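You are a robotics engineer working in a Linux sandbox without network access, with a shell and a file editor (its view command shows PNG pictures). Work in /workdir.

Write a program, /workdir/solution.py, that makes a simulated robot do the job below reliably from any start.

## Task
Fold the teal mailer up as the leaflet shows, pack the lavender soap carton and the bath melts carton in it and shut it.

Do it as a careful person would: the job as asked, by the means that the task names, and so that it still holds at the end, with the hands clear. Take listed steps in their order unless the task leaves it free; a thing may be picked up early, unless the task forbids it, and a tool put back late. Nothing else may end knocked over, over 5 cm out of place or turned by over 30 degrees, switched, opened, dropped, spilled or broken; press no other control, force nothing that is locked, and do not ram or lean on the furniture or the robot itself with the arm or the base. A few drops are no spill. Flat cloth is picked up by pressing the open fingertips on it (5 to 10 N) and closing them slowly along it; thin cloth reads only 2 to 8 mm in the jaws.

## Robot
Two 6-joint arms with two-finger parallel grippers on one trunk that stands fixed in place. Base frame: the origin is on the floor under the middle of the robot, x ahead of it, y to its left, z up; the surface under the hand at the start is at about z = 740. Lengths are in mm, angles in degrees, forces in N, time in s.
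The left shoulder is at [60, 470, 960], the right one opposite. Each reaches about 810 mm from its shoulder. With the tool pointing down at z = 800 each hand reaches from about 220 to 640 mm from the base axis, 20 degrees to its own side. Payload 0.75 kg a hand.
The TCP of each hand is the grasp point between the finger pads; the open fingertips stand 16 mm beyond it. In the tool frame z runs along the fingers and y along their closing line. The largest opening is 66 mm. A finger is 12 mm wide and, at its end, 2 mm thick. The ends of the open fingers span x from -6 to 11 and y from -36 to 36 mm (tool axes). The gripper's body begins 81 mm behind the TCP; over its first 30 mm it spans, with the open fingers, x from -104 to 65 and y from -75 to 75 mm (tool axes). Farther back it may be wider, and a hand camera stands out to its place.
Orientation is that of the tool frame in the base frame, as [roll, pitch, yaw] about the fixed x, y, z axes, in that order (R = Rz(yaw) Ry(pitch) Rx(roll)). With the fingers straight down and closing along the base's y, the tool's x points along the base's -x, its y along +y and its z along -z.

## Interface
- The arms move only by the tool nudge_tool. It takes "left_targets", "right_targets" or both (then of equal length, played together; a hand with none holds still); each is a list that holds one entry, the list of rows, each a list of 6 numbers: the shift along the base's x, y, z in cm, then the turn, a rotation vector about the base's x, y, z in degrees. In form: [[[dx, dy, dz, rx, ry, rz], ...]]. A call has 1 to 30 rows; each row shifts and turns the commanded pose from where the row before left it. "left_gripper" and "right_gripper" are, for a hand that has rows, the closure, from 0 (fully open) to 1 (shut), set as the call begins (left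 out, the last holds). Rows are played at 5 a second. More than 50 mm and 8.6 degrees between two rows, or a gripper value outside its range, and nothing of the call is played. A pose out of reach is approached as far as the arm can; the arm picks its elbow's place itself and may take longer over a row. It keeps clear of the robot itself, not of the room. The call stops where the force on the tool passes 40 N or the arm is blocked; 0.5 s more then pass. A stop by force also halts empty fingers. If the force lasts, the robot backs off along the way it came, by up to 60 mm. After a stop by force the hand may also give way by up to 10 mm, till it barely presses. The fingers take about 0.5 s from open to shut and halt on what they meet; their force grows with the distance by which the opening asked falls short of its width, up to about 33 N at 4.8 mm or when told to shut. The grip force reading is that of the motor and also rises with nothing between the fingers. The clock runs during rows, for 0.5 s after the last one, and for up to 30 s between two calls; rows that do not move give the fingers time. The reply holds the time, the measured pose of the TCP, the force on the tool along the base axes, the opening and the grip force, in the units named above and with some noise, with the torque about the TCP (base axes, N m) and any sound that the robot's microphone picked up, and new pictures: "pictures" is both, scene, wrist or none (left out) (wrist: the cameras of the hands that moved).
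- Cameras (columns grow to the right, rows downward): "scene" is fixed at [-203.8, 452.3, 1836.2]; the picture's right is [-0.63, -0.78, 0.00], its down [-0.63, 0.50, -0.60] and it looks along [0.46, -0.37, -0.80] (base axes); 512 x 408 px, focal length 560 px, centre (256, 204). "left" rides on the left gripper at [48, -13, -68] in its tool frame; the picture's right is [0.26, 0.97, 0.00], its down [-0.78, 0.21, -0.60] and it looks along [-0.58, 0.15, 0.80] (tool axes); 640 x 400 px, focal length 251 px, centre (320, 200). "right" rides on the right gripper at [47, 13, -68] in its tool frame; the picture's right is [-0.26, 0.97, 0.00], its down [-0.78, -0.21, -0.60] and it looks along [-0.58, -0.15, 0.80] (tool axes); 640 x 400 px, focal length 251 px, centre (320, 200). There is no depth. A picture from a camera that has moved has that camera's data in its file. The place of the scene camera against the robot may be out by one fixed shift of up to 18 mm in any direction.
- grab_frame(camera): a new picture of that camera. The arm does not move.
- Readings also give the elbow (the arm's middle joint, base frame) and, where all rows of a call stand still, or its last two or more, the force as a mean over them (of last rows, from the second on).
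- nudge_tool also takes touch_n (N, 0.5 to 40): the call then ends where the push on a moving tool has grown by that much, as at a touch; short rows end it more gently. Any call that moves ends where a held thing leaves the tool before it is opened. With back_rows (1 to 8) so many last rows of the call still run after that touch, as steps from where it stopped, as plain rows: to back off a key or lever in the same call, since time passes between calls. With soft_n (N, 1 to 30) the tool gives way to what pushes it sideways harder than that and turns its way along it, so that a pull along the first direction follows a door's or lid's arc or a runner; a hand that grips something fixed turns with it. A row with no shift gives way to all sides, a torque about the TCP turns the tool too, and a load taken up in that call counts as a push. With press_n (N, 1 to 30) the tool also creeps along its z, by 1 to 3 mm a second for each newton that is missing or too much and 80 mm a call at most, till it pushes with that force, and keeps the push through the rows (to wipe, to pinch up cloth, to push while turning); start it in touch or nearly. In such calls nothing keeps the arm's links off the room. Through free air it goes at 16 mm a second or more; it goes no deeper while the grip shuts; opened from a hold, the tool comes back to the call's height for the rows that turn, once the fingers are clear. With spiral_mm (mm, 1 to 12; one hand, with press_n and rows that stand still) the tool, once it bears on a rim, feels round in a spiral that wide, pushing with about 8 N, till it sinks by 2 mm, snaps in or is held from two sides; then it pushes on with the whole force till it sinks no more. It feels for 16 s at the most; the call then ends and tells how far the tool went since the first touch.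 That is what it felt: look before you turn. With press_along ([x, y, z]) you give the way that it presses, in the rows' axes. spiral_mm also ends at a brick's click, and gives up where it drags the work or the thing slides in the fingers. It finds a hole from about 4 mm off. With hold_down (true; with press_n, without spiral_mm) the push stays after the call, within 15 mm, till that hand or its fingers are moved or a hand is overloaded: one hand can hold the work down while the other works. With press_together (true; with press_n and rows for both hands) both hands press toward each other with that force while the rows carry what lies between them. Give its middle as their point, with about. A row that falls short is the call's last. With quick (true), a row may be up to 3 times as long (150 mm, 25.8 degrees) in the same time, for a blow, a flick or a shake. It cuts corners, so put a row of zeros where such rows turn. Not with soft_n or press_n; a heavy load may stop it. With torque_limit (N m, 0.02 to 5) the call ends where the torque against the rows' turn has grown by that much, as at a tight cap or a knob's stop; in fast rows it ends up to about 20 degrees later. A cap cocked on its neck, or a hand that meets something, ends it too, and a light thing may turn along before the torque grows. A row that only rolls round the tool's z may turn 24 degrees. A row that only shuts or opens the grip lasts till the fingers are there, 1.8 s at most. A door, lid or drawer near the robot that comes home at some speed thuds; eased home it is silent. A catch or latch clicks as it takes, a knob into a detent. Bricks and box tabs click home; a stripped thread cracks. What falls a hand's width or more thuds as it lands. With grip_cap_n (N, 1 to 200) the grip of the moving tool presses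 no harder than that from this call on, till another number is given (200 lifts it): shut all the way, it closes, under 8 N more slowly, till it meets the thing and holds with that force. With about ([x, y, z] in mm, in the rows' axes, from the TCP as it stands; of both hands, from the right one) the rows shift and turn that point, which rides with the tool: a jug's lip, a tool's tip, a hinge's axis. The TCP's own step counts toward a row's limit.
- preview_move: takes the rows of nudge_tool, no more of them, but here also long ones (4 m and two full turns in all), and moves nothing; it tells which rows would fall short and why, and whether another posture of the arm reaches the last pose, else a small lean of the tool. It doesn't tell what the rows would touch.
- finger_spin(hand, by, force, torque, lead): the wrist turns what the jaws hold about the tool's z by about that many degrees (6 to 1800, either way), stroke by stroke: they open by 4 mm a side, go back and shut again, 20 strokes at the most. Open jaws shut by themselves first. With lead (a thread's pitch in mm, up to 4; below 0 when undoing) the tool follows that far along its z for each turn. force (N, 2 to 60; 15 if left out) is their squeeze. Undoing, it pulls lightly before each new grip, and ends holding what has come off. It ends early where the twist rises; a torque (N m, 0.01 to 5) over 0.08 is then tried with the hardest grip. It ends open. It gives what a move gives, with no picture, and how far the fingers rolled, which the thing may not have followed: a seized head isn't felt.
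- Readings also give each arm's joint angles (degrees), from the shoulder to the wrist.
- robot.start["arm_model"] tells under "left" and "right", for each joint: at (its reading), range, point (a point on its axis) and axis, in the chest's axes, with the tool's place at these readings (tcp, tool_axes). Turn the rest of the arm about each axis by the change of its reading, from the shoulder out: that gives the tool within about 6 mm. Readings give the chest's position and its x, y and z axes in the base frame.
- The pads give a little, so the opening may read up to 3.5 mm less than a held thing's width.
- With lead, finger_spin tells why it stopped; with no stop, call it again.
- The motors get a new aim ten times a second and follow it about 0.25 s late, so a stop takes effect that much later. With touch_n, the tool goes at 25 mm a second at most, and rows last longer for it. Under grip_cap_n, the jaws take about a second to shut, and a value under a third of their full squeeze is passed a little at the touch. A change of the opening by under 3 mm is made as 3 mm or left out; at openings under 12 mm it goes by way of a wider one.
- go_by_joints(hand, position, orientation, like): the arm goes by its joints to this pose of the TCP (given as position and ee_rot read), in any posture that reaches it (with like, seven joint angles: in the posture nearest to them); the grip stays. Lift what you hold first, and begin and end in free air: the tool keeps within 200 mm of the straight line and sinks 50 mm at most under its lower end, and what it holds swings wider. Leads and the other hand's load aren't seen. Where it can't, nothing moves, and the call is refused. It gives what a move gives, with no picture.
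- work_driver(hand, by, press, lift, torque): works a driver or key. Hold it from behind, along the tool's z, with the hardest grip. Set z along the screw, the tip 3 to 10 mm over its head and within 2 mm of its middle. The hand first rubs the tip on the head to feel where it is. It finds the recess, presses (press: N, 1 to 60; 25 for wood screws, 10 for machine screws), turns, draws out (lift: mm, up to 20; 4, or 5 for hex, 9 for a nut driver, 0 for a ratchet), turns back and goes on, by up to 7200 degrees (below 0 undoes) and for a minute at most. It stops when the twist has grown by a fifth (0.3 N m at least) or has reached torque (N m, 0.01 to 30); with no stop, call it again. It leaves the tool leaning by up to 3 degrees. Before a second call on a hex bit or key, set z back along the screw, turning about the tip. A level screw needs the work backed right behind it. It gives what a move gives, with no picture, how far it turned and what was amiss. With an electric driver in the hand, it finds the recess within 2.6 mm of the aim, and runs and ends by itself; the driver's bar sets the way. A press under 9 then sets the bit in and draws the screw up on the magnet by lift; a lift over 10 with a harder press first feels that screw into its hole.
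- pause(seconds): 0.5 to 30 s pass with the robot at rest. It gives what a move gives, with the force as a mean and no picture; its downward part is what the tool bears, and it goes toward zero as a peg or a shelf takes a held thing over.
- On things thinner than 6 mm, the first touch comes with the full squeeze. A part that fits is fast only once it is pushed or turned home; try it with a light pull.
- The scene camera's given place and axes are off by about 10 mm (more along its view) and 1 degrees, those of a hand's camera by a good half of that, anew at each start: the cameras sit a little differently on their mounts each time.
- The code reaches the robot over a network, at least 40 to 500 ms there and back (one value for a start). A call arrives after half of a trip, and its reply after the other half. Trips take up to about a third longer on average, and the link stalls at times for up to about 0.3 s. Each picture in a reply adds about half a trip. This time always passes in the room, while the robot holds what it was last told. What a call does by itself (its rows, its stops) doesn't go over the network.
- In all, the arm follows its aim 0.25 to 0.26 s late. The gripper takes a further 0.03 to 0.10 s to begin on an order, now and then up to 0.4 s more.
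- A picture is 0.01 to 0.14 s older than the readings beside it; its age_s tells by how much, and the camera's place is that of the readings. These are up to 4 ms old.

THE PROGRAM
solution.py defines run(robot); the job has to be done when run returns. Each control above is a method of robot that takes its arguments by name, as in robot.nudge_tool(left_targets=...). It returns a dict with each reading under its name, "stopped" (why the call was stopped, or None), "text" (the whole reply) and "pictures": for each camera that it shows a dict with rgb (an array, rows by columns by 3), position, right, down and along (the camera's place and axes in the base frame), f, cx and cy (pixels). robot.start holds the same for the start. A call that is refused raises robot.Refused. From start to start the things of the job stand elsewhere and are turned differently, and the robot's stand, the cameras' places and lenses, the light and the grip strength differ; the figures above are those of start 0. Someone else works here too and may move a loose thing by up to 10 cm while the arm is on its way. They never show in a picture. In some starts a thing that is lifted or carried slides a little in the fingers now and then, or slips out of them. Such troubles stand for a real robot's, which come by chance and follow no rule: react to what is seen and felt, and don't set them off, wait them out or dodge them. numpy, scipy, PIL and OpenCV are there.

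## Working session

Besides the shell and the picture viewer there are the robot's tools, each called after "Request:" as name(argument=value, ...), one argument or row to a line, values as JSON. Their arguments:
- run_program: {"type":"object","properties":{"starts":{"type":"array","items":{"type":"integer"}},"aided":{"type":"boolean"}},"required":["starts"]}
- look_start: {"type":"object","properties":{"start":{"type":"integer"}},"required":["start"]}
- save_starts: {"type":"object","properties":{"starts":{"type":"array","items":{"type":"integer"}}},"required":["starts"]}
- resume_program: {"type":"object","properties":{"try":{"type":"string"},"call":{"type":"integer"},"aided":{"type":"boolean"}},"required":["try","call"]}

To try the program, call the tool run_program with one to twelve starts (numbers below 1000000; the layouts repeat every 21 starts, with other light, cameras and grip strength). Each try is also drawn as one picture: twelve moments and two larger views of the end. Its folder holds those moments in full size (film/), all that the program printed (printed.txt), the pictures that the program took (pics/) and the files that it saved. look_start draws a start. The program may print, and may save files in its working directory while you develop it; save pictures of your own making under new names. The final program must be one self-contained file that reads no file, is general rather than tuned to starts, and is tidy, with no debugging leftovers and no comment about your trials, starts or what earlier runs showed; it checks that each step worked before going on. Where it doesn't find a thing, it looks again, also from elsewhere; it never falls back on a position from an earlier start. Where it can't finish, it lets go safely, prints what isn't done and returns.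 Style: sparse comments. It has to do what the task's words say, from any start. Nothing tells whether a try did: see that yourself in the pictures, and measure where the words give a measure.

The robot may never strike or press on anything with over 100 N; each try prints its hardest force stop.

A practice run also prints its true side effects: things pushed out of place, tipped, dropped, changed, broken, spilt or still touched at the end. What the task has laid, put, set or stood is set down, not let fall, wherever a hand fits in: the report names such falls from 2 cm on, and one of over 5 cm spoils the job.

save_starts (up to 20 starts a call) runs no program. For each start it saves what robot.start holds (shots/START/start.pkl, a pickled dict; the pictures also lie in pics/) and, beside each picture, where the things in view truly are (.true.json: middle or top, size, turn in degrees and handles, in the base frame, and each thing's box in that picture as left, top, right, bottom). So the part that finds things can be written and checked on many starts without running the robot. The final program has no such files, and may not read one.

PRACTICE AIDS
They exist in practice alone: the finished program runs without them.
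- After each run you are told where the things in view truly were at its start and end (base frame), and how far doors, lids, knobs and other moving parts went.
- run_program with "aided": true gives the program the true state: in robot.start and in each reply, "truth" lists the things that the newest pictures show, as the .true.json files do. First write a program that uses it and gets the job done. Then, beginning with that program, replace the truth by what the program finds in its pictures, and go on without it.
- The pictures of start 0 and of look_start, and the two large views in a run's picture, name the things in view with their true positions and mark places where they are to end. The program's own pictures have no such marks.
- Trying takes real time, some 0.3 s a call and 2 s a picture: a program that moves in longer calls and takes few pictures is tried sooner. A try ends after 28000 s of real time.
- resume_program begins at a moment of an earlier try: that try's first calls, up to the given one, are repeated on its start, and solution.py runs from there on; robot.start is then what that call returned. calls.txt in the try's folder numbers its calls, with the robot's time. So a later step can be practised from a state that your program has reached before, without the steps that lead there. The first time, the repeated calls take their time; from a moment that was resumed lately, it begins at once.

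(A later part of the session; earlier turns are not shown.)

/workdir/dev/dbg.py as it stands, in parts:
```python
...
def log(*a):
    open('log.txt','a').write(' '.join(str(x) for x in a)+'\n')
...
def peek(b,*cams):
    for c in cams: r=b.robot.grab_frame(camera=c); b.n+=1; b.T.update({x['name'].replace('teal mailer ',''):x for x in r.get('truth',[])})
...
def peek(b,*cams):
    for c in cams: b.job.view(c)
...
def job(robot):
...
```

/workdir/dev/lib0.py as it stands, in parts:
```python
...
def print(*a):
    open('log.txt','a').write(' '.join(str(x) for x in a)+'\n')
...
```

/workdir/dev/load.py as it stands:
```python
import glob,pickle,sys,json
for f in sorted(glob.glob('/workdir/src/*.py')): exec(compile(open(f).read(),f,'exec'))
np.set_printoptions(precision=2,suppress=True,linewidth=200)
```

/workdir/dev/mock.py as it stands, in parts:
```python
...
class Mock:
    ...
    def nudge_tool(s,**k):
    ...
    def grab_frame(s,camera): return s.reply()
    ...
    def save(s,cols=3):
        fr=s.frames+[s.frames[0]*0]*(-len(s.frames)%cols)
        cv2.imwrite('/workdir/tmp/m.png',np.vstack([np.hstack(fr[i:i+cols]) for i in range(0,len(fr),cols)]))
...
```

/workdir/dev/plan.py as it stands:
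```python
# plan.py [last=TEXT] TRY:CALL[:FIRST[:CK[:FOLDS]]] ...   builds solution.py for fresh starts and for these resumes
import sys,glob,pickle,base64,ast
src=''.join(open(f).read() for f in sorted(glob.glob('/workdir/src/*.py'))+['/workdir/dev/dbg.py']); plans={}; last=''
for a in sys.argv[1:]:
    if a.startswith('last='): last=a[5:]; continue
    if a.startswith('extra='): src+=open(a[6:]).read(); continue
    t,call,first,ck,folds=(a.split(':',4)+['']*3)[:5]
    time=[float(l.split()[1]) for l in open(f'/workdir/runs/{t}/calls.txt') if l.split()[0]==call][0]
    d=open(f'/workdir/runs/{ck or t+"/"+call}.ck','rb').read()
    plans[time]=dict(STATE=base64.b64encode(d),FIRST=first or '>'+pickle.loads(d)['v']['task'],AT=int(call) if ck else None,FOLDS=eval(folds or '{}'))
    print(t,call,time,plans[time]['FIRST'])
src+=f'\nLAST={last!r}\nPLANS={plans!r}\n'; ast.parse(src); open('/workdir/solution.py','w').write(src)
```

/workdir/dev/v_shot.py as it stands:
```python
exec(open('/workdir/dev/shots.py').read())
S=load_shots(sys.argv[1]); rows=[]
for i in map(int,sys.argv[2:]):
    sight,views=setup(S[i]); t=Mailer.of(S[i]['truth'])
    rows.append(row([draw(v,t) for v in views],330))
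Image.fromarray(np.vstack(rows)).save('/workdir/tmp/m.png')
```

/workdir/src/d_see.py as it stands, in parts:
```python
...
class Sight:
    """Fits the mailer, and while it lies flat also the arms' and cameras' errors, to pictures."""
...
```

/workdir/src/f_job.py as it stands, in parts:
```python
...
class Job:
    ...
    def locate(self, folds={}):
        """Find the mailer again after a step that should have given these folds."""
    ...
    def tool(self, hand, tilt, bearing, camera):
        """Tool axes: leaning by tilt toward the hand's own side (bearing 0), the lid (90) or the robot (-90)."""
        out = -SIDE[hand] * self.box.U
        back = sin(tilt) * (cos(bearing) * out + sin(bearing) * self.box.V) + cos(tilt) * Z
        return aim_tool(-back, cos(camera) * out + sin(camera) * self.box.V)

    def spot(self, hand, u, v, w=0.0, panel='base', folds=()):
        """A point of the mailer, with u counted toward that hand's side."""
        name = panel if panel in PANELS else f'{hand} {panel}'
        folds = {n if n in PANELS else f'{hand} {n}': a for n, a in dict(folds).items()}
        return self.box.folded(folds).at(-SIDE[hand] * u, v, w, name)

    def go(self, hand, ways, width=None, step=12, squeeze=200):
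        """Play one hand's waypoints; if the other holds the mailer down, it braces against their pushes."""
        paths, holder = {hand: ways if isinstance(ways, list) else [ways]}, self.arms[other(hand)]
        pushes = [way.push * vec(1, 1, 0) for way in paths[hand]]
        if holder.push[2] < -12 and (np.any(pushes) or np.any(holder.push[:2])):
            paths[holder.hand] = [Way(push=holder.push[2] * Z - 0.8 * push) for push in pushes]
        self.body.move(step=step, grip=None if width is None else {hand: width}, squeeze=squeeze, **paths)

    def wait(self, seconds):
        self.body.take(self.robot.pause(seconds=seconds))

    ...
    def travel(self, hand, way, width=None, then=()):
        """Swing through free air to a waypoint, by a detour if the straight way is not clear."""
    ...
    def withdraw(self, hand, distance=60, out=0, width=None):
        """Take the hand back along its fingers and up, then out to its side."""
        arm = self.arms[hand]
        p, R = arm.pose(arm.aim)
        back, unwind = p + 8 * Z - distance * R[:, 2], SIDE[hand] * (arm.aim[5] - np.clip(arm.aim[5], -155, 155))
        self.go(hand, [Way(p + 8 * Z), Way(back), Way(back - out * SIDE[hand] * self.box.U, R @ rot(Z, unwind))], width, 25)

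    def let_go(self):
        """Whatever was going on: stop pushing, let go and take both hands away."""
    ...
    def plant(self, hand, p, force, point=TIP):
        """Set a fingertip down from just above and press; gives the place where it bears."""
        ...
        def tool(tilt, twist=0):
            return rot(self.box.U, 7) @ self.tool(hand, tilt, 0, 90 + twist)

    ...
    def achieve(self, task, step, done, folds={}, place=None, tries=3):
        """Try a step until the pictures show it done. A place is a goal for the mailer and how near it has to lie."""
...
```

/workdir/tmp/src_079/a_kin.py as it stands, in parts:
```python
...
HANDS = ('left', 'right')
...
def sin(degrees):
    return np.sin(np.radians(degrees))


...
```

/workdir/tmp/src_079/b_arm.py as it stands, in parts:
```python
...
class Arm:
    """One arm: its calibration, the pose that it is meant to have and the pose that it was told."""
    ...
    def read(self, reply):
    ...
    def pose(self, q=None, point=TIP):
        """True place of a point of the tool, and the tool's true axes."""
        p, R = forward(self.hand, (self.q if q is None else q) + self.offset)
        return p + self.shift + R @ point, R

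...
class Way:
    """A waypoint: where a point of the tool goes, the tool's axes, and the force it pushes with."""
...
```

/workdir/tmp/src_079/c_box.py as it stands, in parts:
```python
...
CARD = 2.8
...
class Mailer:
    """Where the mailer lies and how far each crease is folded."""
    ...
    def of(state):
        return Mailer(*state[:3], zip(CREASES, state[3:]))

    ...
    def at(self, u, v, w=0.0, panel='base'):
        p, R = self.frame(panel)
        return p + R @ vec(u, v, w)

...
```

View /workdir/tmp/m.png

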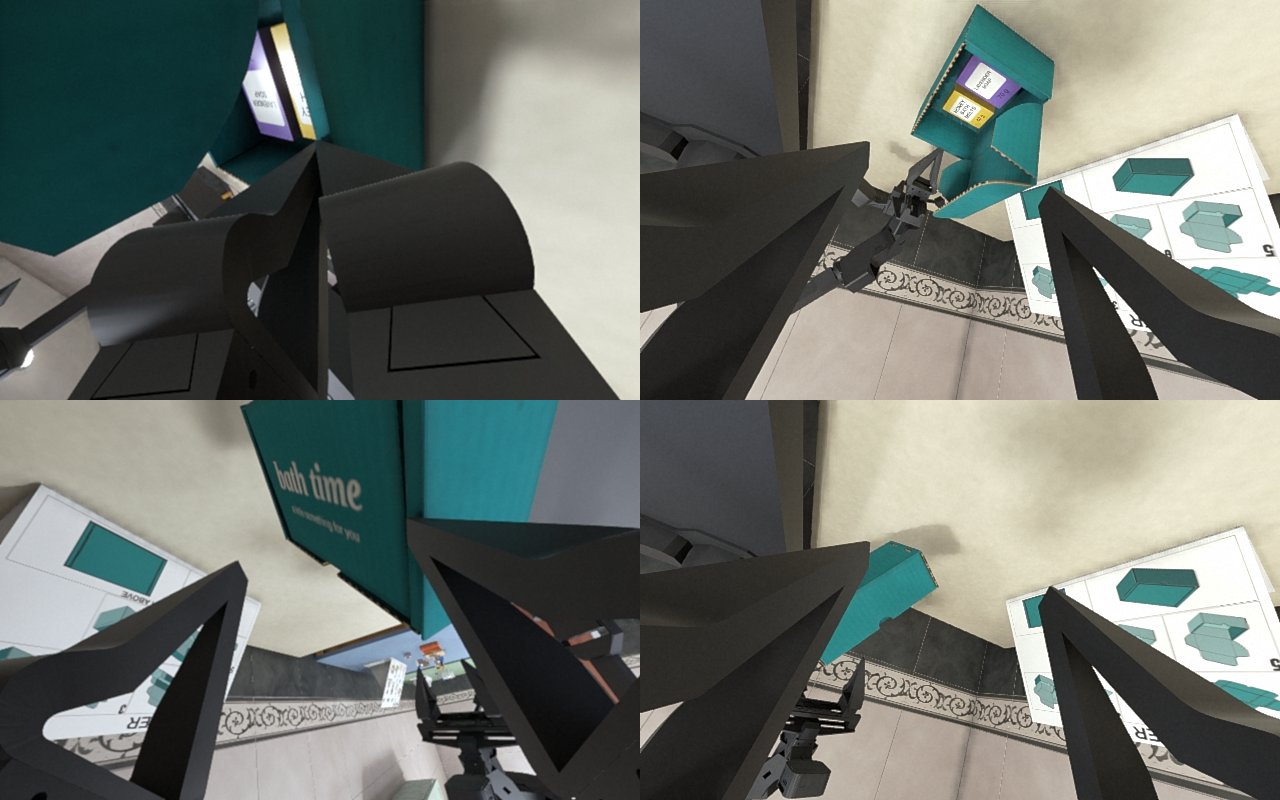

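```bash
cd /workdir && awk '/^CK 419/,/^CK 559/' runs/081_start4/log.txt | cut -c1-200; echo; awk '/^CK 274/,/#331/' runs/081_start3/log.txt | cut -c1-200; awk '/^CK 276/,/^CK 310/' runs/081_start1/log.txt | cut -c1-200
```

```text
CK 419
   loc 23 [ 1.9  1.1 -0.6] 36 mis 0,0 F=90(79) RFE=-0(-25)
      short -1.5 2.0
#436 835s crease 2.0 short -3.0 r:e2,3,4 F-3,-2,1 | 409,-6 -89.0  BW=68 RBE=142 
      short -7.8 2.0
#441 859s crease 2.0 short -7.7 r:e-5,6,2 F-1,-1,1 | 409,-6 -89.0  RBE=83 
   loc 24 [-0.   1.1 -0.1] 64 mis 0,1,0 B=68 RFE=82(-25) RBE=84(83)
#449 875s == fold the right ears in  | 409,-5 -89.0  LBE=81 LFE=84 RBE=83 RFE=-25 
CK 449
   loc 25 [ 0.2  1.3 -0.1] 34 mis 2,0 RFE=82(-25)
#461 895s nudge r:e-2,-6,-5 F-8,-6,3 | 415,1 -84.0  FW=92 RFE=-140 
#464 906s nudge r:e-2,2,-1 F4,1,-2 | 416,1 -84.0  FW=90 RFE=-74 
   edge felt -0.3
#475 932s pried 44 slip 10.8 floor 0.9 r:e-7,14,-1 F-2,-2,1 | 416,-1 -84.0  RIW=4 
   loc 26 [0.4 1.  0.1] 35 mis 3,0 B=68(69) RT=-0(-1) RI=5 RFE=82(-74)
   edge felt -1.9
#489 964s pried 44 slip 1.7 floor 0.8 r:e0,3,0 F-2,-9,6 | 416,-1 -84.0  RIW=40 RWT=12 
   loc 27 [0.4 0.1 0.2] 36 mis 2,0 RT=4(3) RI=21 RFE=82(-74)
#499 983s low r:e0,0,0 F2,1,-3 | 416,-1 -84.0  RIW=20 RWT=3 
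#500 984s up r:e0,1,2 F-3,-2,2 | 416,-1 -84.0   
#501 985s up r:e2,-1,-2 F3,1,-4 | 416,-1 -84.0  ROW=7 
#502 986s up r:e3,-1,-1 F3,0,-4 | 416,-1 -84.0  RIW=22 ROW=24 RWT=5 
#503 988s up r:e2,-3,-2 F2,0,-2 | 416,-1 -84.0  RIW=24 ROW=41 
#504 989s up r:e2,-1,0 F-1,-1,-2 | 416,-1 -84.0  ROW=62 
#505 990s up r:e1,-1,1 F-1,-2,-1 | 416,-1 -84.0  RBE=87 ROW=84 
#507 995s let go r:e-1,0,3 F0,1,1 | 416,-1 -84.0  RBE=83 RIW=20 RWT=3 
   loc 28 [ 1.1 -0.4  0.4] 28 mis 2,1 RO=43(42) RFE=82(-74)
#513 1010s nudge r:e3,-2,2 F7,1,-1 | 416,-1 -83.0  BW=92 L=10 RBE=88 RLW=13 ROW=41 
#516 1020s over r:e0,1,2 F-2,-3,2 | 416,-1 -83.0  BW=87 RIW=24 ROW=72 RWT=5 
#517 1022s over r:e0,1,1 F-2,-2,1 | 416,-1 -83.0  ROW=90 
#518 1023s over r:e0,1,1 F-1,-5,4 | 416,-1 -83.0  FW=88 RBE=90 RIW=33 RWT=13 
#519 1024s over r:e0,0,1 F-1,-3,6 | 416,-1 -83.0  RIW=39 RWT=32 
#520 1025s over r:e0,-1,-1 F-1,-1,7 | 416,-1 -83.0  RWT=58 
#521 1026s roll 108 w29.9 r:e1,-5,-1 F-2,-2,10 | 416,-1 -83.0  RIW=37 ROW=86 RWT=86 
#522 1027s roll 122 w27.5 r:e1,-4,-2 F-3,0,5 | 416,-1 -83.0  RIW=40 ROW=88 RWT=98 
#523 1028s roll 134 w32.0 r:e3,-3,1 F-3,-2,3 | 416,-1 -83.0   
#524 1030s roll 143 w37.1 r:e3,-2,1 F-2,-2,3 | 416,-1 -83.0  RIW=48 
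#525 1031s roll 150 w37.1 r:e2,-1,3 F-3,-2,3 | 416,-1 -83.0  RIW=52 
#526 1032s shut w28.2 r:e2,1,5 F-2,-3,3 | 416,-1 -83.0  RIW=60 
#527 1033s shut w21.1 r:e2,3,3 F-1,-3,4 | 416,-1 -83.0  RIW=77 RWT=88 
   ! 528 stopped in row 1 (right hand): the held thing left the tool; the commanded pose is now the measured one
#531 1039s pinched w15.0 r:e0,3,-1 F2,4,0 | 415,-1 -84.0  RIW=100 RWT=73 
#532 1040s drawn w15.6 r:e0,4,1 F1,2,12 | 415,-1 -84.0   
#533 1042s drawn w15.6 r:e-1,3,2 F1,2,13 | 415,-1 -84.0   
   ! 535 stopped in row 1 (right hand): the held thing left the tool; the commanded pose is now the measured one
#536 1046s loose w12.2 r:e0,0,0 F1,2,-1 | 415,-1 -84.0  RIW=110 RWT=69 
#539 1050s pinched w8.5 r:e0,0,-1 F0,-1,0 | 415,-1 -84.0   
#540 1052s drawn w8.5 r:e0,1,4 F-1,-1,20 | 415,-1 -84.0  RIW=105 ROW=90 RWT=76 
   ! 541 heard: click, click
#541 1053s drawn w8.8 r:e0,1,9 F-4,-6,26 | 415,-1 -84.0  RIW=100 RWT=80 
#543 1056s loose w12.6 r:e3,2,8 F0,0,3 | 415,-1 -84.0   
#550 1066s seated 2 r:e0,0,0 F-1,0,18 | 415,-1 -84.0   
   loc 29 [1.5 0.7 0. ] 48 mis 1,1,0 LW=1(0) RO=91(90) RT=90(80) RI=90(99) RFE=82(-74)
#559 1085s == roll the right side wall  | 414,0 -84.0  LBE=81 LFE=84 RFE=-74 RIW=99 ROW=90 RWT=80 
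CK 559

CK 274
   loc 15 [-0.5 -0.2 -0.3] 41 mis 0,0 
#287 553s carry r:e5,-1,1 F-1,1,-3 | 444,-29 -82.0  FW=69 
#288 554s carry r:e5,-2,0 F-4,-3,0 | 444,-29 -82.0  FW=91 
#289 555s carry r:e5,-1,-1 F-6,-4,1 | 444,-29 -82.0  FW=106 
#290 557s carry r:e-1,-1,-6 F-5,-4,3 | 444,-29 -82.0  FW=118 
#291 558s carry r:e-2,-1,-5 F-4,-3,5 | 444,-29 -82.0  FW=133 
#292 559s carry r:e-5,-2,0 F-14,-14,22 | 445,-29 -82.0  FW=143 LFE=-15 RFE=-15 
      short 1.0 11.0
#293 566s crease 11.0 short -2.1 r:e-3,-1,-2 F-10,-10,18 | 445,-28 -82.0  FW=150 LFE=-41 RFE=-41 
   loc 16 [ 1.  -0.3 -0.2] 69 mis 0,4,0 F=87(87) LFE=-1(-14) RFE=-15
#301 586s == crease the front wall  | 300,45 -111.0  BW=81 FW=87 LBE=-21 LFE=-14 RBE=-21 
CK 301
   ! 303 right hand out of reach, approached as far as the arm can: row 12 (row 12: the arm would meet the robot's body; short by 7.0 mm and 0.0 degrees)
TROUBLE fold the left ears in Failed('the right hand found nothing to press on')
   loc 17 [ 0.1  0.5 -0.3] 68 mis 0,2,0 LFE=-1(-14)
#331 631s == fold the left ears in  | 298,44 -110.0  BW=81 FW=87 LBE=-21 LFE=-14 RBE=-21 
CK 276
   loc 15 [-0.7 -0.3  0.2] 51 mis 0,0 LW=-1(0)
#291 548s carry r:e-1,9,17 F-4,1,4 | 448,-33 -83.0  FW=68 
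#292 549s carry r:e2,9,17 F-3,-1,6 | 448,-33 -83.0  FW=87 
#293 550s carry r:e4,6,15 F-4,1,6 | 448,-33 -83.0  FW=102 
#294 551s carry r:e3,-2,1 F-4,-3,3 | 448,-33 -83.0  FW=117 
#295 552s carry r:e2,-3,2 F-3,-2,5 | 448,-33 -83.0  FW=131 
#296 554s carry r:e0,-3,5 F-9,-11,18 | 448,-33 -83.0  FW=142 LFE=-13 RFE=-13 
      short 5.1 11.0
      short 3.2 12.5
      short 2.3 13.5
      short 1.9 14.2
      short 1.9 14.7
#302 565s crease 15.3 short 1.6 r:e2,-3,2 F-6,-5,17 | 448,-33 -83.0  FW=148 LFE=-32 RFE=-32 
   loc 16 [ 0.8 -0.3 -0.5] 75 mis 2,2,0 F=82(88) LFE=-1(-16) RFE=-6(-16)
#310 585s == crease the front wall  | 448,-33 -83.0  FW=88 LFE=-16 RFE=-16 
CK 310
```

```bash
cd /workdir && cat > dev/mv2.py <<'E'
# mv2.py RUN first last : moves with calibrated tip places in the box frame of the shot given
exec(open('/workdir/dev/load.py').read())
d=sys.argv[1]; L=pickle.load(open(d+'/moves.pkl','rb')); S=pickle.load(open(d+'/shots.pkl','rb')); s=S[int(sys.argv[2])]
arms={h:Arm(h) for h in HANDS}; sight=Sight(arms); sight.errors[:]=s['errors']; box=Mailer.of(s['truth'])
k0=min(range(len(L)),key=lambda k:sum(np.abs(L[k][v['cam']]['q']-v['q']).sum() for v in s['views'] if v['cam'] in arms))
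np.set_printoptions(precision=1)
for k in range(k0+int(sys.argv[3]),min(k0+int(sys.argv[4]),len(L))):
    m=L[k]; print(k,*[f"{h[0]}{'*' if m[h]['moved'] else ' '} p{(arms[h].pose(m[h]['q'])[0]-box.at(0,0))@box.R} aim{np.round((arms[h].pose(m[h]['aim'])[0]-box.at(0,0))@box.R)} F{np.round(m[h]['F']@box.R)}" for h in HANDS])
E
python3 dev/mv2.py runs/081_start3 15 -4 16; echo; python3 dev/mv2.py runs/081_start1 37 -3 18 | sed 's/l[* ] p.*r\([* ]\) p/r\1 p/'; python3 dev/v_shot.py runs/081_start4 23 24
```

```text
182 l* p[-75.1  18.7  24.8] aim[-72.  20.  23.] F[-2. -3.  0.] r  p[ 127.3 -121.9  258.1] aim[ 128. -127.  255.] F[-1.  1. -1.]
183 l* p[-74.8  19.   12.2] aim[-72.  20.  12.] F[-2. -2.  1.] r  p[ 127.4 -121.8  258.4] aim[ 128. -127.  255.] F[-1. -0. -0.]
184 l* p[-71.4  20.6  12.1] aim[-72.  20.  12.] F[-2. -3.  3.] r  p[ 127.4 -121.7  258.5] aim[ 128. -127.  255.] F[-1. -0. -1.]
185 l* p[-70.9  20.9   4.5] aim[-72.  20.   5.] F[-1. -1.  8.] r  p[ 127.3 -121.6  258.8] aim[ 128. -127.  255.] F[-1.  0. -0.]
186 l* p[-71.   20.8   4.3] aim[-71.  21.   5.] F[ 2.  0. 19.] r  p[ 127.4 -121.6  258.9] aim[ 128. -127.  255.] F[-1.  1. -1.]
187 l  p[-74.2  26.3   4.2] aim[-71.  21.   5.] F[-8. -2. 25.] r* p[ -36.7 -114.6   22.8] aim[ -28. -102.   22.] F[  4. -10.   7.]
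188 l* p[-74.3  26.3   3.7] aim[-71.  21.   5.] F[-2.  2. 19.] r* p[-26.8 -75.6  40. ] aim[-28. -80.  39.] F[-1. -0. -3.]
189 l* p[-74.2  26.3   3.9] aim[-71.  21.   5.] F[-2.  2. 19.] r* p[-25.1 -58.8  44.8] aim[-28. -64.  45.] F[ 3. -5.  0.]
190 l* p[-74.3  26.2   3.8] aim[-71.  21.   5.] F[-1.  5. 20.] r* p[-25.9 -45.8  44.2] aim[-28. -51.  45.] F[ 3. -6.  1.]
191 l* p[-74.2  26.4   3.8] aim[-71.  21.   5.] F[ 3.  3. 16.] r* p[-27.3 -39.3  35.7] aim[-28. -38.  41.] F[ 3. -6.  3.]
192 l* p[-74.2  26.6   3.9] aim[-71.  21.   5.] F[-1.  1. 18.] r* p[-26.9 -30.   29.5] aim[-28. -28.  35.] F[ 2. -4.  5.]
193 l* p[-74.8  27.2   3.3] aim[-71.  21.   5.] F[-1.  0. 18.] r* p[-27.2 -23.6  23.9] aim[-28. -19.  23.] F[ 11. -16.  22.]
194 l* p[-74.6  27.    3.5] aim[-71.  21.   5.] F[-2.  0. 18.] r* p[128.6 -85.1 108.6] aim[130. -86. 110.] F[-3.  1. -1.]
195 l* p[-137.5   23.3   69.6] aim[-138.   21.   73.] F[ 2.  2. -3.] r  p[129.7 -86.  108.7] aim[130. -86. 110.] F[-2.  2. -2.]
196 l* p[-225.2  -64.7  254.7] aim[-225.  -64.  258.] F[ 2.  1. -0.] r  p[130.3 -86.5 108.6] aim[130. -86. 110.] F[-2.  1. -1.]
197 l  p[-225.   -65.6  254.4] aim[-225.  -64.  258.] F[1. 2. 0.] r* p[ 130.2 -122.8  257.4] aim[ 128. -127.  255.] F[-0. -0. -1.]
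198 l* p[-259.3  -38.3   24.6] aim[-259.  -38.   23.] F[-1. -1.  1.] r  p[ 130.1 -122.3  259.9] aim[ 128. -127.  255.] F[ 0.  0. -1.]
199 l  p[-258.4  -37.4   23.9] aim[-259.  -38.   23.] F[-2. -2.  2.] r* p[  58.7 -226.4   68.9] aim[  49. -224.   23.] F[-1. -0.  1.]
200 l* p[-257.3  -36.6   12.7] aim[-259.  -38.   12.] F[-1. -1.  1.] r  p[  58.3 -226.6   67.5] aim[  49. -224.   23.] F[-1.  2.  2.]
201 l* p[-260.7  -39.5   10.2] aim[-259.  -38.   12.] F[ 1.  2. -1.] r  p[  58.5 -226.6   67.4] aim[  49. -224.   23.] F[0. 1. 2.]

482 r* p[90.5 -3.2 75.9] aim[90. -4. 75.] F[ 1. -2.  1.]
483 r* p[90.6 -3.6 67.5] aim[90. -4. 68.] F[ 2. -1.  6.]
484 r* p[89.  -3.1 67.7] aim[90. -4. 66.] F[ 1. -2.  8.]
485 r* p[89.8 -3.  67. ] aim[89. -3. 68.] F[-3.  0. 19.]
486 r  p[89.8 -3.1 66.9] aim[89. -3. 68.] F[-1.  1. 20.]
487 r* p[89.8 -3.1 66.9] aim[89. -3. 68.] F[-2.  1. 19.]
488 r* p[90.  -2.7 66.8] aim[89. -3. 68.] F[-2.  0. 19.]
489 r* p[89.8 -2.8 67. ] aim[89. -3. 68.] F[ 0.  1. 19.]
490 r* p[89.7 -3.5 66. ] aim[89. -3. 68.] F[-2.  2. 16.]
491 r* p[89.6 -3.3 65.4] aim[89. -3. 68.] F[-2.  5. 17.]
492 r* p[89.7 -3.2 65.4] aim[89. -3. 68.] F[-2.  7. 17.]
493 r* p[89.6 -3.3 65.4] aim[89. -3. 68.] F[-2.  7. 18.]
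494 r* p[89.8 -3.4 65.3] aim[89. -3. 68.] F[-3.  6. 17.]
495 r* p[89.8 -3.3 65.4] aim[89. -3. 68.] F[-3.  5. 16.]
496 r* p[89.6 -3.3 65.4] aim[89. -3. 68.] F[ 0. -4. 20.]
497 r  p[89.6 -3.3 65.4] aim[89. -3. 68.] F[ 0. -4. 20.]
498 r  p[89.6 -3.3 65.4] aim[89. -3. 68.] F[ 0. -3. 18.]
499 r  p[89.6 -3.3 65.5] aim[89. -3. 68.] F[ 0. -2. 19.]
500 r  p[89.7 -3.2 65.4] aim[89. -3. 68.] F[ 0. -3. 18.]
501 r  p[89.7 -3.2 65.4] aim[89. -3. 68.] F[-1. -1. 16.]
502 r  p[89.6 -3.2 65.5] aim[89. -3. 68.] F[ 1. -3. 18.]
```

View /workdir/tmp/m.png

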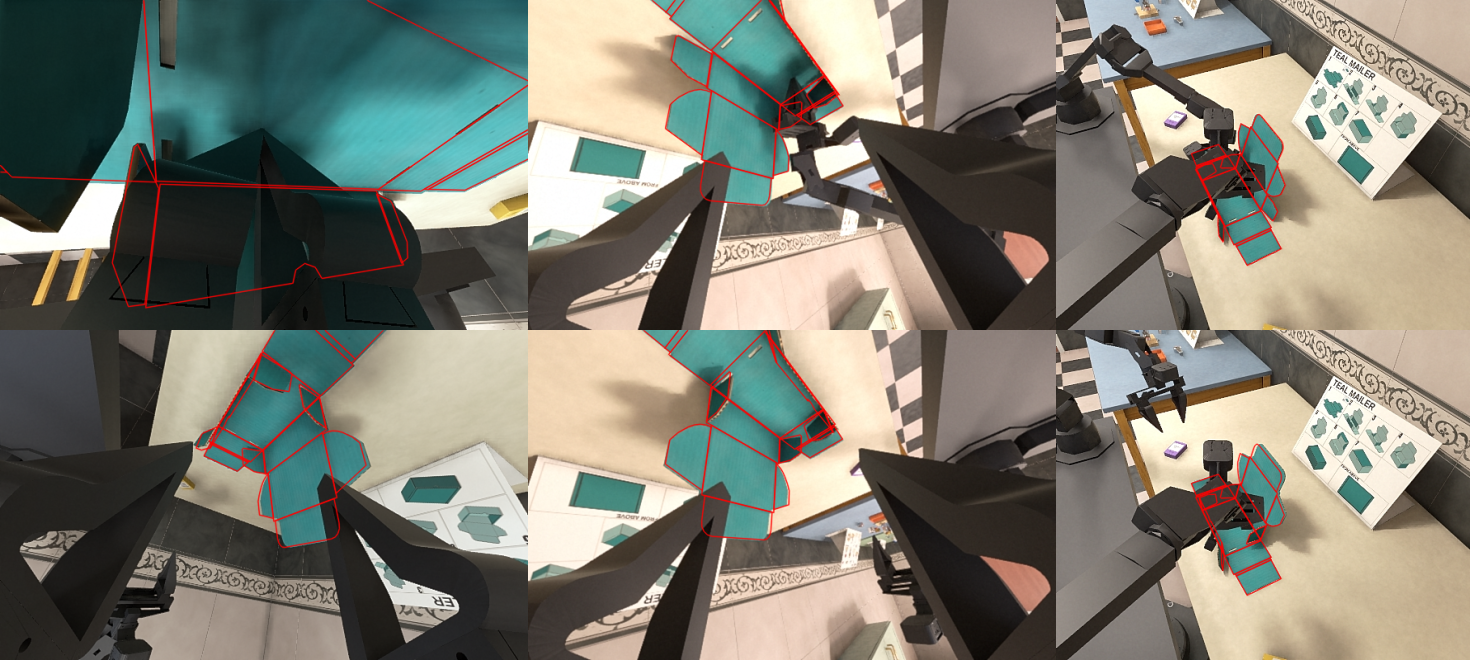

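```bash
cd /workdir && sed -n '292,302p' runs/081_start3/calls.txt; cat > solution.py <<'E'
def run(robot):
    def t(r):
        print([(x['name'][12:],x.get('centre'),x.get('now')) for x in r.get('truth',[]) if x['name'] in ('teal mailer','teal mailer left front ear')], r.get('left_force'))
    t(robot.start)
    for c in ('left','right','scene'): t(robot.grab_frame(camera=c))
    t(robot.nudge_tool(left_targets=[[[0,0,0,0,0,0]]*3],left_gripper=0,pictures='both'))
    t(robot.nudge_tool(left_targets=[[[0,0,2,0,0,0]]*2],pictures='both'))
E
```

```text
292 559.0 s nudge_tool
293 565.7 s pause
294 571.2 s nudge_tool
295 574.2 s nudge_tool
296 581.0 s nudge_tool
297 582.6 s nudge_tool
298 586.0 s nudge_tool
299 586.2 s grab_frame
300 586.7 s grab_frame
301 587.2 s grab_frame
302 592.5 s nudge_tool
```

Request:
resume_program(
  try="081_start3",
  call=296,
  aided=true,
)

```text
start 3: the program ran to its end; ended at 586 s after 5 calls; force stops 0; side effects: none; picture: runs/082_start3/film.png
truly, at the start (base frame, mm): teal mailer middle [303.0, 68.0, 741.0], turned -90.0 degrees; lavender soap carton middle [456.0, 439.0, 749.0], turned -54.0 degrees; teal mailer inside top [307.0, 68.0, 743.0], turned -90.0 degrees; bath melts carton middle [558.0, -111.0, 749.0], turned 90.0 degrees; teal mailer right back ear middle [390.0, -47.0, 741.0], turned to 0.0 degrees (shut 90.0, open 0.0); teal mailer right outer wall middle [303.0, -57.0, 741.0], turned to -0.0 degrees (shut 90.0, open 0.0); teal mailer right wall top middle [303.0, -92.0, 741.0], turned to 0.0 degrees (shut 90.0, open 0.0); teal mailer right inner wall middle [303.0, -126.0, 741.0], turned to 0.0 degrees (shut 90.0, open 0.0); teal mailer right lid wing middle [478.0, -37.0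, 741.0], turned to 0.0 degrees (shut 90.0, open 0.0); teal mailer back wall middle [391.0, 68.0, 741.0], turned to -0.0 degrees (shut 90.0, open 0.0); teal mailer right front ear middle [216.0, -47.0, 741.0], turned to -0.0 degrees (shut 90.0, open 0.0); teal mailer lid middle [477.0, 68.0, 741.0], turned to -0.0 degrees (shut 90.0, open 0.0); teal mailer front wall middle [215.0, 68.0, 741.0], turned to 0.0 degrees (shut 90.0, open 0.0); teal mailer left inner wall middle [303.0, 262.0, 741.0], turned to 0.0 degrees (shut 90.0, open 0.0); teal mailer left wall top middle [303.0, 228.0, 741.0], turned to 0.0 degrees (shut 90.0, open 0.0); teal mailer left back ear middle [389.0, 183.0, 741.0], turned to 0.0 degrees (shut 90.0, open 0.0)
truly, at the end (base frame, mm): teal mailer middle [300.0, 45.0, 741.0], turned -111.0 degrees; lavender soap carton middle [347.0, 412.0, 749.0], turned -49.0 degrees; teal mailer inside top [304.0, 43.0, 743.0], turned -111.0 degrees; bath melts carton middle [352.0, -406.0, 749.0], turned 51.0 degrees; teal mailer right lid wing middle [332.0, -81.0, 858.0], turned to 0.2 degrees (shut 90.0, open 0.0); teal mailer right back ear middle [324.0, -86.0, 770.0], turned to -20.6 degrees (shut 90.0, open 0.0); teal mailer tuck flap middle [382.0, 13.0, 940.0], turned to -0.1 degrees (shut 90.0, open 0.0); teal mailer left lid wing middle [408.0, 116.0, 858.0], turned to 0.5 degrees (shut 90.0, open 0.0); teal mailer right inner wall middle [230.0, -136.0, 742.0], turned to 0.4 degrees (shut 90.0, open 0.0); teal mailer right wall top middle [242.0, -104.0, 742.0], turned to 0.3 degrees (shut 90.0, open 0.0); teal mailer lid middle [370.0, 17.0, 858.0], turned to 0.0 degrees (shut 90.0, open 0.0); teal mailer right outer wall middle [255.0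, -72.0, 742.0], turned to 0.2 degrees (shut 90.0, open 0.0); teal mailer back wall middle [357.0, 22.0, 773.0], turned to 80.9 degrees (shut 90.0, open 0.0); teal mailer left front ear middle [282.0, 174.0, 771.0], turned to -13.7 degrees (shut 90.0, open 0.0); teal mailer left back ear middle [406.0, 125.0, 770.0], turned to -20.9 degrees (shut 90.0, open 0.0); teal mailer left outer wall middle [345.0, 161.0, 742.0], turned to 0.5 degrees (shut 90.0, open 0.0)
truly, parts that move: teal mailer right back ear turns from 90 (shut) to 0 (open) degrees: 0 at the start, -43.1 to 0 on the way, -20.6 at the end; teal mailer right outer wall turns from 90 (shut) to 0 (open) degrees: -0 at the start, -0 to 1.4 on the way, 0.2 at the end; teal mailer right wall top turns from 90 (shut) to 0 (open) degrees: 0 at the start, -0.1 to 0.6 on the way, 0.3 at the end; teal mailer right inner wall turns from 90 (shut) to 0 (open) degrees: 0 at the start, 0 to 0.5 on the way, 0.4 at the end; teal mailer right lid wing turns from 90 (shut) to 0 (open) degrees: 0 at the start, 0 to 4.6 on the way, 0.2 at the end; teal mailer back wall turns from 90 (shut) to 0 (open) degrees: -0 at the start, -0 to 152.1 on the way, 80.9 at the end; teal mailer right front ear turns from 90 (shut) to 0 (open) degrees: -0 at the start, -41.3 to 0.1 on the way, -13.7 at the end; teal mailer lid turns from 90 (shut) to 0 (open) degrees: -0 at the start, -0.6 to 13.6 on the way, 0 at the end
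[('', [300.0, 45.0, 741.0], None), ('left front ear', [282.0, 174.0, 771.0], -13.7)] [2.6, -1.7, 0.3]
[('', [300.0, 45.0, 741.0], None), ('left front ear', [282.0, 174.0, 771.0], -13.7)] None
[('', [300.0, 45.0, 741.0], None), ('left front ear', [282.0, 174.0, 771.0], -13.7)] None
[('', [300.0, 45.0, 741.0], None), ('left front ear', [282.0, 174.0, 771.0], -13.7)] None
[('', [300.0, 45.0, 741.0], None), ('left front ear', [282.0, 174.0, 771.0], -13.7)] [2.4, -1.8, -0.2]
[('', [300.0, 45.0, 741.0], None), ('left front ear', [282.0, 174.0, 771.0], -13.7)] [0.6, 0.6, -2.0]
```

Request:
resume_program(
  try="081_start3",
  call=295,
  aided=true,
)

```text
start 3: the program ran to its end; ended at 579 s after 5 calls; force stops 0; side effects: gift box is still touched; picture: runs/083_start3/film.png
truly, at the start (base frame, mm): teal mailer middle [303.0, 68.0, 741.0], turned -90.0 degrees; lavender soap carton middle [456.0, 439.0, 749.0], turned -54.0 degrees; teal mailer inside top [307.0, 68.0, 743.0], turned -90.0 degrees; bath melts carton middle [558.0, -111.0, 749.0], turned 90.0 degrees; teal mailer right back ear middle [390.0, -47.0, 741.0], turned to 0.0 degrees (shut 90.0, open 0.0); teal mailer right outer wall middle [303.0, -57.0, 741.0], turned to -0.0 degrees (shut 90.0, open 0.0); teal mailer right wall top middle [303.0, -92.0, 741.0], turned to 0.0 degrees (shut 90.0, open 0.0); teal mailer right inner wall middle [303.0, -126.0, 741.0], turned to 0.0 degrees (shut 90.0, open 0.0); teal mailer right lid wing middle [478.0, -37.0, 741.0], turned to 0.0 degrees (shut 90.0, open 0.0); teal mailer back wall middle [391.0, 68.0, 741.0], turned to -0.0 degrees (shut 90.0, open 0.0); teal mailer right front ear middle [216.0, -47.0, 741.0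], turned to -0.0 degrees (shut 90.0, open 0.0); teal mailer lid middle [477.0, 68.0, 741.0], turned to -0.0 degrees (shut 90.0, open 0.0); teal mailer front wall middle [215.0, 68.0, 741.0], turned to 0.0 degrees (shut 90.0, open 0.0); teal mailer left inner wall middle [303.0, 262.0, 741.0], turned to 0.0 degrees (shut 90.0, open 0.0); teal mailer left wall top middle [303.0, 228.0, 741.0], turned to 0.0 degrees (shut 90.0, open 0.0); teal mailer left back ear middle [389.0, 183.0, 741.0], turned to 0.0 degrees (shut 90.0, open 0.0)
truly, at the end (base frame, mm): teal mailer middle [423.0, 59.0, 799.0], turned -82.0 degrees; lavender soap carton middle [347.0, 412.0, 749.0], turned -49.0 degrees; teal mailer inside top [427.0, 59.0, 800.0], turned -82.0 degrees; bath melts carton middle [352.0, -406.0, 749.0], turned 51.0 degrees; teal mailer left outer wall middle [408.0, 178.0, 834.0], turned to -1.4 degrees (shut 90.0, open 0.0); teal mailer left back ear middle [481.0, 169.0, 856.0], turned to -20.6 degrees (shut 90.0, open 0.0); teal mailer back wall middle [488.0, 59.0, 826.0], turned to 78.4 degrees (shut 90.0, open 0.0); teal mailer left front ear middle [346.0, 149.0, 862.0], turned to -18.8 degrees (shut 90.0, open 0.0); teal mailer left wall top middle [403.0, 211.0, 844.0], turned to -1.5 degrees (shut 90.0, open 0.0); teal mailer front wall middle [368.0, 42.0, 830.0], turned to 87.4 degrees (shut 90.0, open 0.0); teal mailer lid middle [511.0, 37.0, 907.0], turned to 0.2 degrees (shut 90.0, open 0.0); teal mailer right front ear middle [375.0, -66.0, 796.0], turned to -18.8 degrees (shut 90.0, open 0.0); teal mailer left inner wall middle [399.0, 244.0, 851.0], turned to -1.3 degrees (shut 90.0, open 0.0); teal mailer right inner wall middle [448.0,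 -127.0, 749.0], turned to 1.8 degrees (shut 90.0, open 0.0); teal mailer right wall top middle [444.0, -93.0, 755.0], turned to 1.9 degrees (shut 90.0, open 0.0); teal mailer right outer wall middle [439.0, -60.0, 764.0], turned to 2.6 degrees (shut 90.0, open 0.0)
truly, parts that move: teal mailer right back ear turns from 90 (shut) to 0 (open) degrees: 0 at the start, -43.1 to 0 on the way, -20.6 at the end; teal mailer right outer wall turns from 90 (shut) to 0 (open) degrees: -0 at the start, -0 to 4.7 on the way, 2.6 at the end; teal mailer right wall top turns from 90 (shut) to 0 (open) degrees: 0 at the start, -0.1 to 2.2 on the way, 1.9 at the end; teal mailer right inner wall turns from 90 (shut) to 0 (open) degrees: 0 at the start, 0 to 1.8 on the way, 1.8 at the end; teal mailer right lid wing turns from 90 (shut) to 0 (open) degrees: 0 at the start, 0 to 4.6 on the way, 0.2 at the end; teal mailer back wall turns from 90 (shut) to 0 (open) degrees: -0 at the start, -0 to 152.1 on the way, 78.4 at the end; teal mailer right front ear turns from 90 (shut) to 0 (open) degrees: -0 at the start, -41.3 to 0.1 on the way, -18.8 at the end; teal mailer lid turns from 90 (shut) to 0 (open) degrees: -0 at the start, -0.6 to 13.6 on the way, 0.2 at the end
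[('', [429.0, 34.0, 795.0], None), ('left front ear', [350.0, 130.0, 845.0], -18.8)] [2.4, -1.8, -2.7]
[('', [429.0, 34.0, 795.0], None), ('left front ear', [350.0, 130.0, 845.0], -18.8)] None
[('', [429.0, 34.0, 795.0], None), ('left front ear', [350.0, 130.0, 845.0], -18.8)] None
[('', [429.0, 34.0, 795.0], None)] None
[('', [424.0, 57.0, 770.0], None), ('left front ear', [345.0, 153.0, 822.0], -18.8)] [1.6, -1.5, -1.9]
[('', [423.0, 59.0, 798.0], None), ('left front ear', [346.0, 149.0, 861.0], -18.8)] [-0.2, 0.1, -2.5]
```

```bash
cd /workdir && ls runs/083_start3/pics | head -30; python3 - <<'E'
from PIL import Image
import glob
fs=sorted(glob.glob('/workdir/runs/083_start3/pics/*.png'))
print(fs)
ims=[Image.open(f).convert('RGB').resize((640,400)) for f in fs[:4]]
M=Image.new('RGB',(1280,800))
for i,m in enumerate(ims): M.paste(m,(640*(i%2),400*(i//2)))
M.save('/workdir/tmp/m.png')
E
```

```text
338_left.json
338_left.png
339_right.json
339_right.png
340_scene.json
340_scene.png
341_left.json
341_left.png
341_scene.json
341_scene.png
342_left.json
342_left.png
342_scene.json
342_scene.png
['/workdir/runs/083_start3/pics/338_left.png', '/workdir/runs/083_start3/pics/339_right.png', '/workdir/runs/083_start3/pics/340_scene.png', '/workdir/runs/083_start3/pics/341_left.png', '/workdir/runs/083_start3/pics/341_scene.png', '/workdir/runs/083_start3/pics/342_left.png', '/workdir/runs/083_start3/pics/342_scene.png']
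```

View /workdir/tmp/m.png

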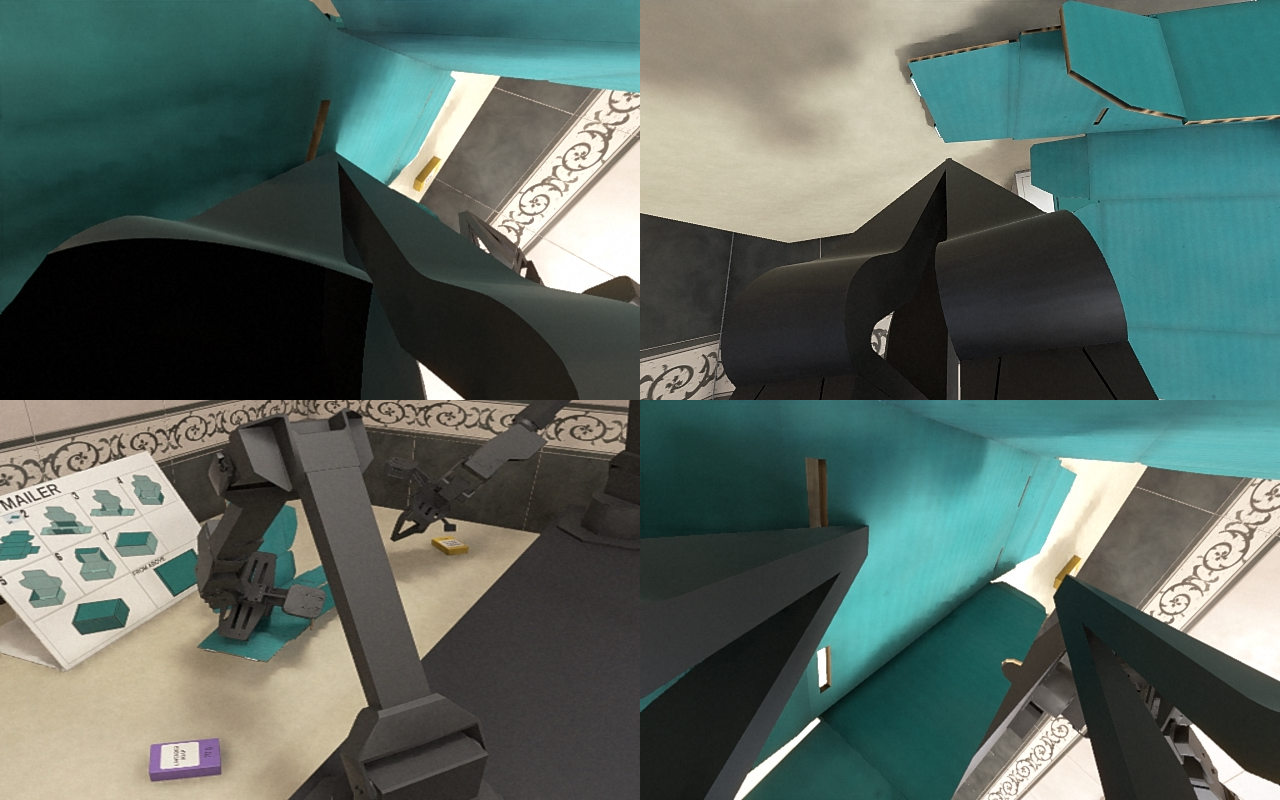

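```bash
cd /workdir && cat > dev/x_stick.py <<'E'
def main(robot):
    j,b=job(robot)
    j.achieve('find the mailer and the cartons', j.survey, lambda: j.cartons)
    h,o='left','right'; arm=j.arms[h]
    def lifted():
        peek(b,'scene'); m=b.T.get('teal mailer'); return m['centre'][2] if m else -1
    for tilt,bearing,camera in ((48,0,90),(42,0,90),(27,-18,90),(58,0,90),(48,0,180),(8,0,90)):
        for force in (16,20,25,31):
            R=j.tool(h,tilt,bearing,camera); p=j.spot(h,40,20,CARD)
            try:
                j.travel(h,Way(p+25*Z,R),0)
                at=j.plant(h,p+2.5*sin(tilt)*Z,6); zs=[]
                j.go(h,Way(push=-force*Z)); j.wait(1); zs.append(arm.pose()[0][2]-at[2]); f=arm.force[2]
                for s in (0.4,-0.4,0): j.go(h,Way(push=force*(s*j.box.V-Z))); zs.append(arm.pose()[0][2]-at[2])
                j.go(h,[Way(at+8*Z),Way(at+25*Z)]); z=lifted()
                log('STICK',tilt,bearing,camera,force,f,np.array(zs).round(1),z)
                if z>742.5:
                    j.go(h,Way(at)); R2=j.tool(o,25,0,90); q=j.spot(o,35,20,CARD)
                    j.travel(o,Way(q+25*Z,R2),0); j.plant(o,q+Z,12)
                    for pull in (3,6,10,15,20):
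                        j.go(h,Way(at+3*Z,push=pull*Z)); log('   pull',pull,arm.force,arm.pose()[0]-at,lifted())
                        if arm.pose()[0][2]-at[2]>12: break
                    j.go(h,Way(at+40*Z)); j.withdraw(o); log('   after',lifted()); j.locate()
                    break
            except Failed as e:
                log('fail',e); j.let_go(); j.locate()
E
python3 dev/plan.py extra=dev/x_stick.py
```

```text
(no output)
```

Request:
run_program(
  starts=[1],
  aided=true,
)

```text
start 1: the program ran to its end; ended at 596 s after 354 calls; force stops 5, the hardest at 46 N; side effects: none; picture: runs/084_start1/film.png
truly, at the start (base frame, mm): teal mailer middle [375.0, 124.0, 741.0], turned -87.0 degrees; lavender soap carton middle [542.0, 460.0, 749.0], turned 20.0 degrees; teal mailer inside top [379.0, 124.0, 743.0], turned -87.0 degrees; bath melts carton middle [445.0, -170.0, 749.0], turned 129.0 degrees; teal mailer left wall top middle [366.0, 284.0, 741.0], turned to 0.0 degrees (shut 90.0, open 0.0); teal mailer left inner wall middle [364.0, 318.0, 741.0], turned to 0.0 degrees (shut 90.0, open 0.0); teal mailer left outer wall middle [368.0, 249.0, 741.0], turned to -0.0 degrees (shut 90.0, open 0.0); teal mailer left back ear middle [455.0, 244.0, 741.0], turned to 0.0 degrees (shut 90.0, open 0.0); teal mailer left front ear middle [282.0, 234.0, 741.0], turned to -0.0 degrees (shut 90.0, open 0.0); teal mailer right front ear middle [295.0, 4.0, 741.0], turned to -0.0 degrees (shut 90.0, open 0.0); teal mailer right wall top middle [384.0, -35.0, 741.0], turned to 0.0 degrees (shut 90.0, open 0.0); teal mailer right outer wall middle [382.0, -1.0, 741.0], turned to -0.0 degrees (shut 90.0, open 0.0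); teal mailer right inner wall middle [386.0, -70.0, 741.0], turned to 0.0 degrees (shut 90.0, open 0.0); teal mailer left lid wing middle [544.0, 239.0, 741.0], turned to 0.0 degrees (shut 90.0, open 0.0); teal mailer back wall middle [463.0, 129.0, 741.0], turned to -0.0 degrees (shut 90.0, open 0.0); teal mailer front wall middle [287.0, 119.0, 741.0], turned to 0.0 degrees (shut 90.0, open 0.0)
truly, at the end (base frame, mm): teal mailer middle [371.0, 162.0, 742.0], turned -109.0 degrees; lavender soap carton middle [542.0, 460.0, 749.0], turned 20.0 degrees; teal mailer inside top [374.0, 161.0, 743.0], turned -109.0 degrees; bath melts carton middle [445.0, -170.0, 749.0], turned 129.0 degrees; teal mailer back wall middle [454.0, 133.0, 742.0], turned to 0.0 degrees (shut 90.0, open 0.0); teal mailer left outer wall middle [412.0, 280.0, 742.0], turned to -0.0 degrees (shut 90.0, open 0.0); teal mailer left back ear middle [490.0, 242.0, 742.0], turned to 0.8 degrees (shut 90.0, open 0.0); teal mailer front wall middle [288.0, 191.0, 742.0], turned to 0.9 degrees (shut 90.0, open 0.0); teal mailer left wall top middle [423.0, 313.0, 742.0], turned to -0.0 degrees (shut 90.0, open 0.0); teal mailer left front ear middle [327.0, 299.0, 742.0], turned to 1.1 degrees (shut 90.0, open 0.0); teal mailer lid middle [535.0, 105.0, 742.0], turned to -0.0 degrees (shut 90.0, open 0.0); teal mailer left inner wall middle [434.0, 345.0, 742.0], turned to 0.0 degrees (shut 90.0, open 0.0); teal mailer left lid wing middle [570.0, 204.0, 742.0], turned to 1.0 degrees (shut 90.0, open 0.0); teal mailer right back ear middle [415.0, 25.0, 742.0], turned to 0.7 degrees (shut 90.0, open 0.0); teal mailer right outer wall middle [329.0, 44.0, 742.0], turned to 0.2 degrees (shut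 90.0, open 0.0); teal mailer right front ear middle [251.0, 82.0, 742.0], turned to 0.6 degrees (shut 90.0, open 0.0)
truly, parts that move: teal mailer left wall top turns from 90 (shut) to 0 (open) degrees: 0 at the start, 0 to 1 on the way, -0 at the end; teal mailer left inner wall turns from 90 (shut) to 0 (open) degrees: 0 at the start, 0 to 0.9 on the way, 0 at the end; teal mailer left outer wall turns from 90 (shut) to 0 (open) degrees: -0 at the start, -14.6 to -0 on the way, -0 at the end; teal mailer left back ear turns from 90 (shut) to 0 (open) degrees: 0 at the start, 0 to 0.9 on the way, 0.8 at the end; teal mailer left front ear turns from 90 (shut) to 0 (open) degrees: -0 at the start, -0 to 1.2 on the way, 1.1 at the end; teal mailer right front ear turns from 90 (shut) to 0 (open) degrees: -0 at the start, -0 to 11 on the way, 0.6 at the end; teal mailer right wall top turns from 90 (shut) to 0 (open) degrees: 0 at the start, 0 to 1.2 on the way, 0.4 at the end; teal mailer right outer wall turns from 90 (shut) to 0 (open) degrees: -0 at the start, -0 to 11.8 on the way, 0.2 at the end
```

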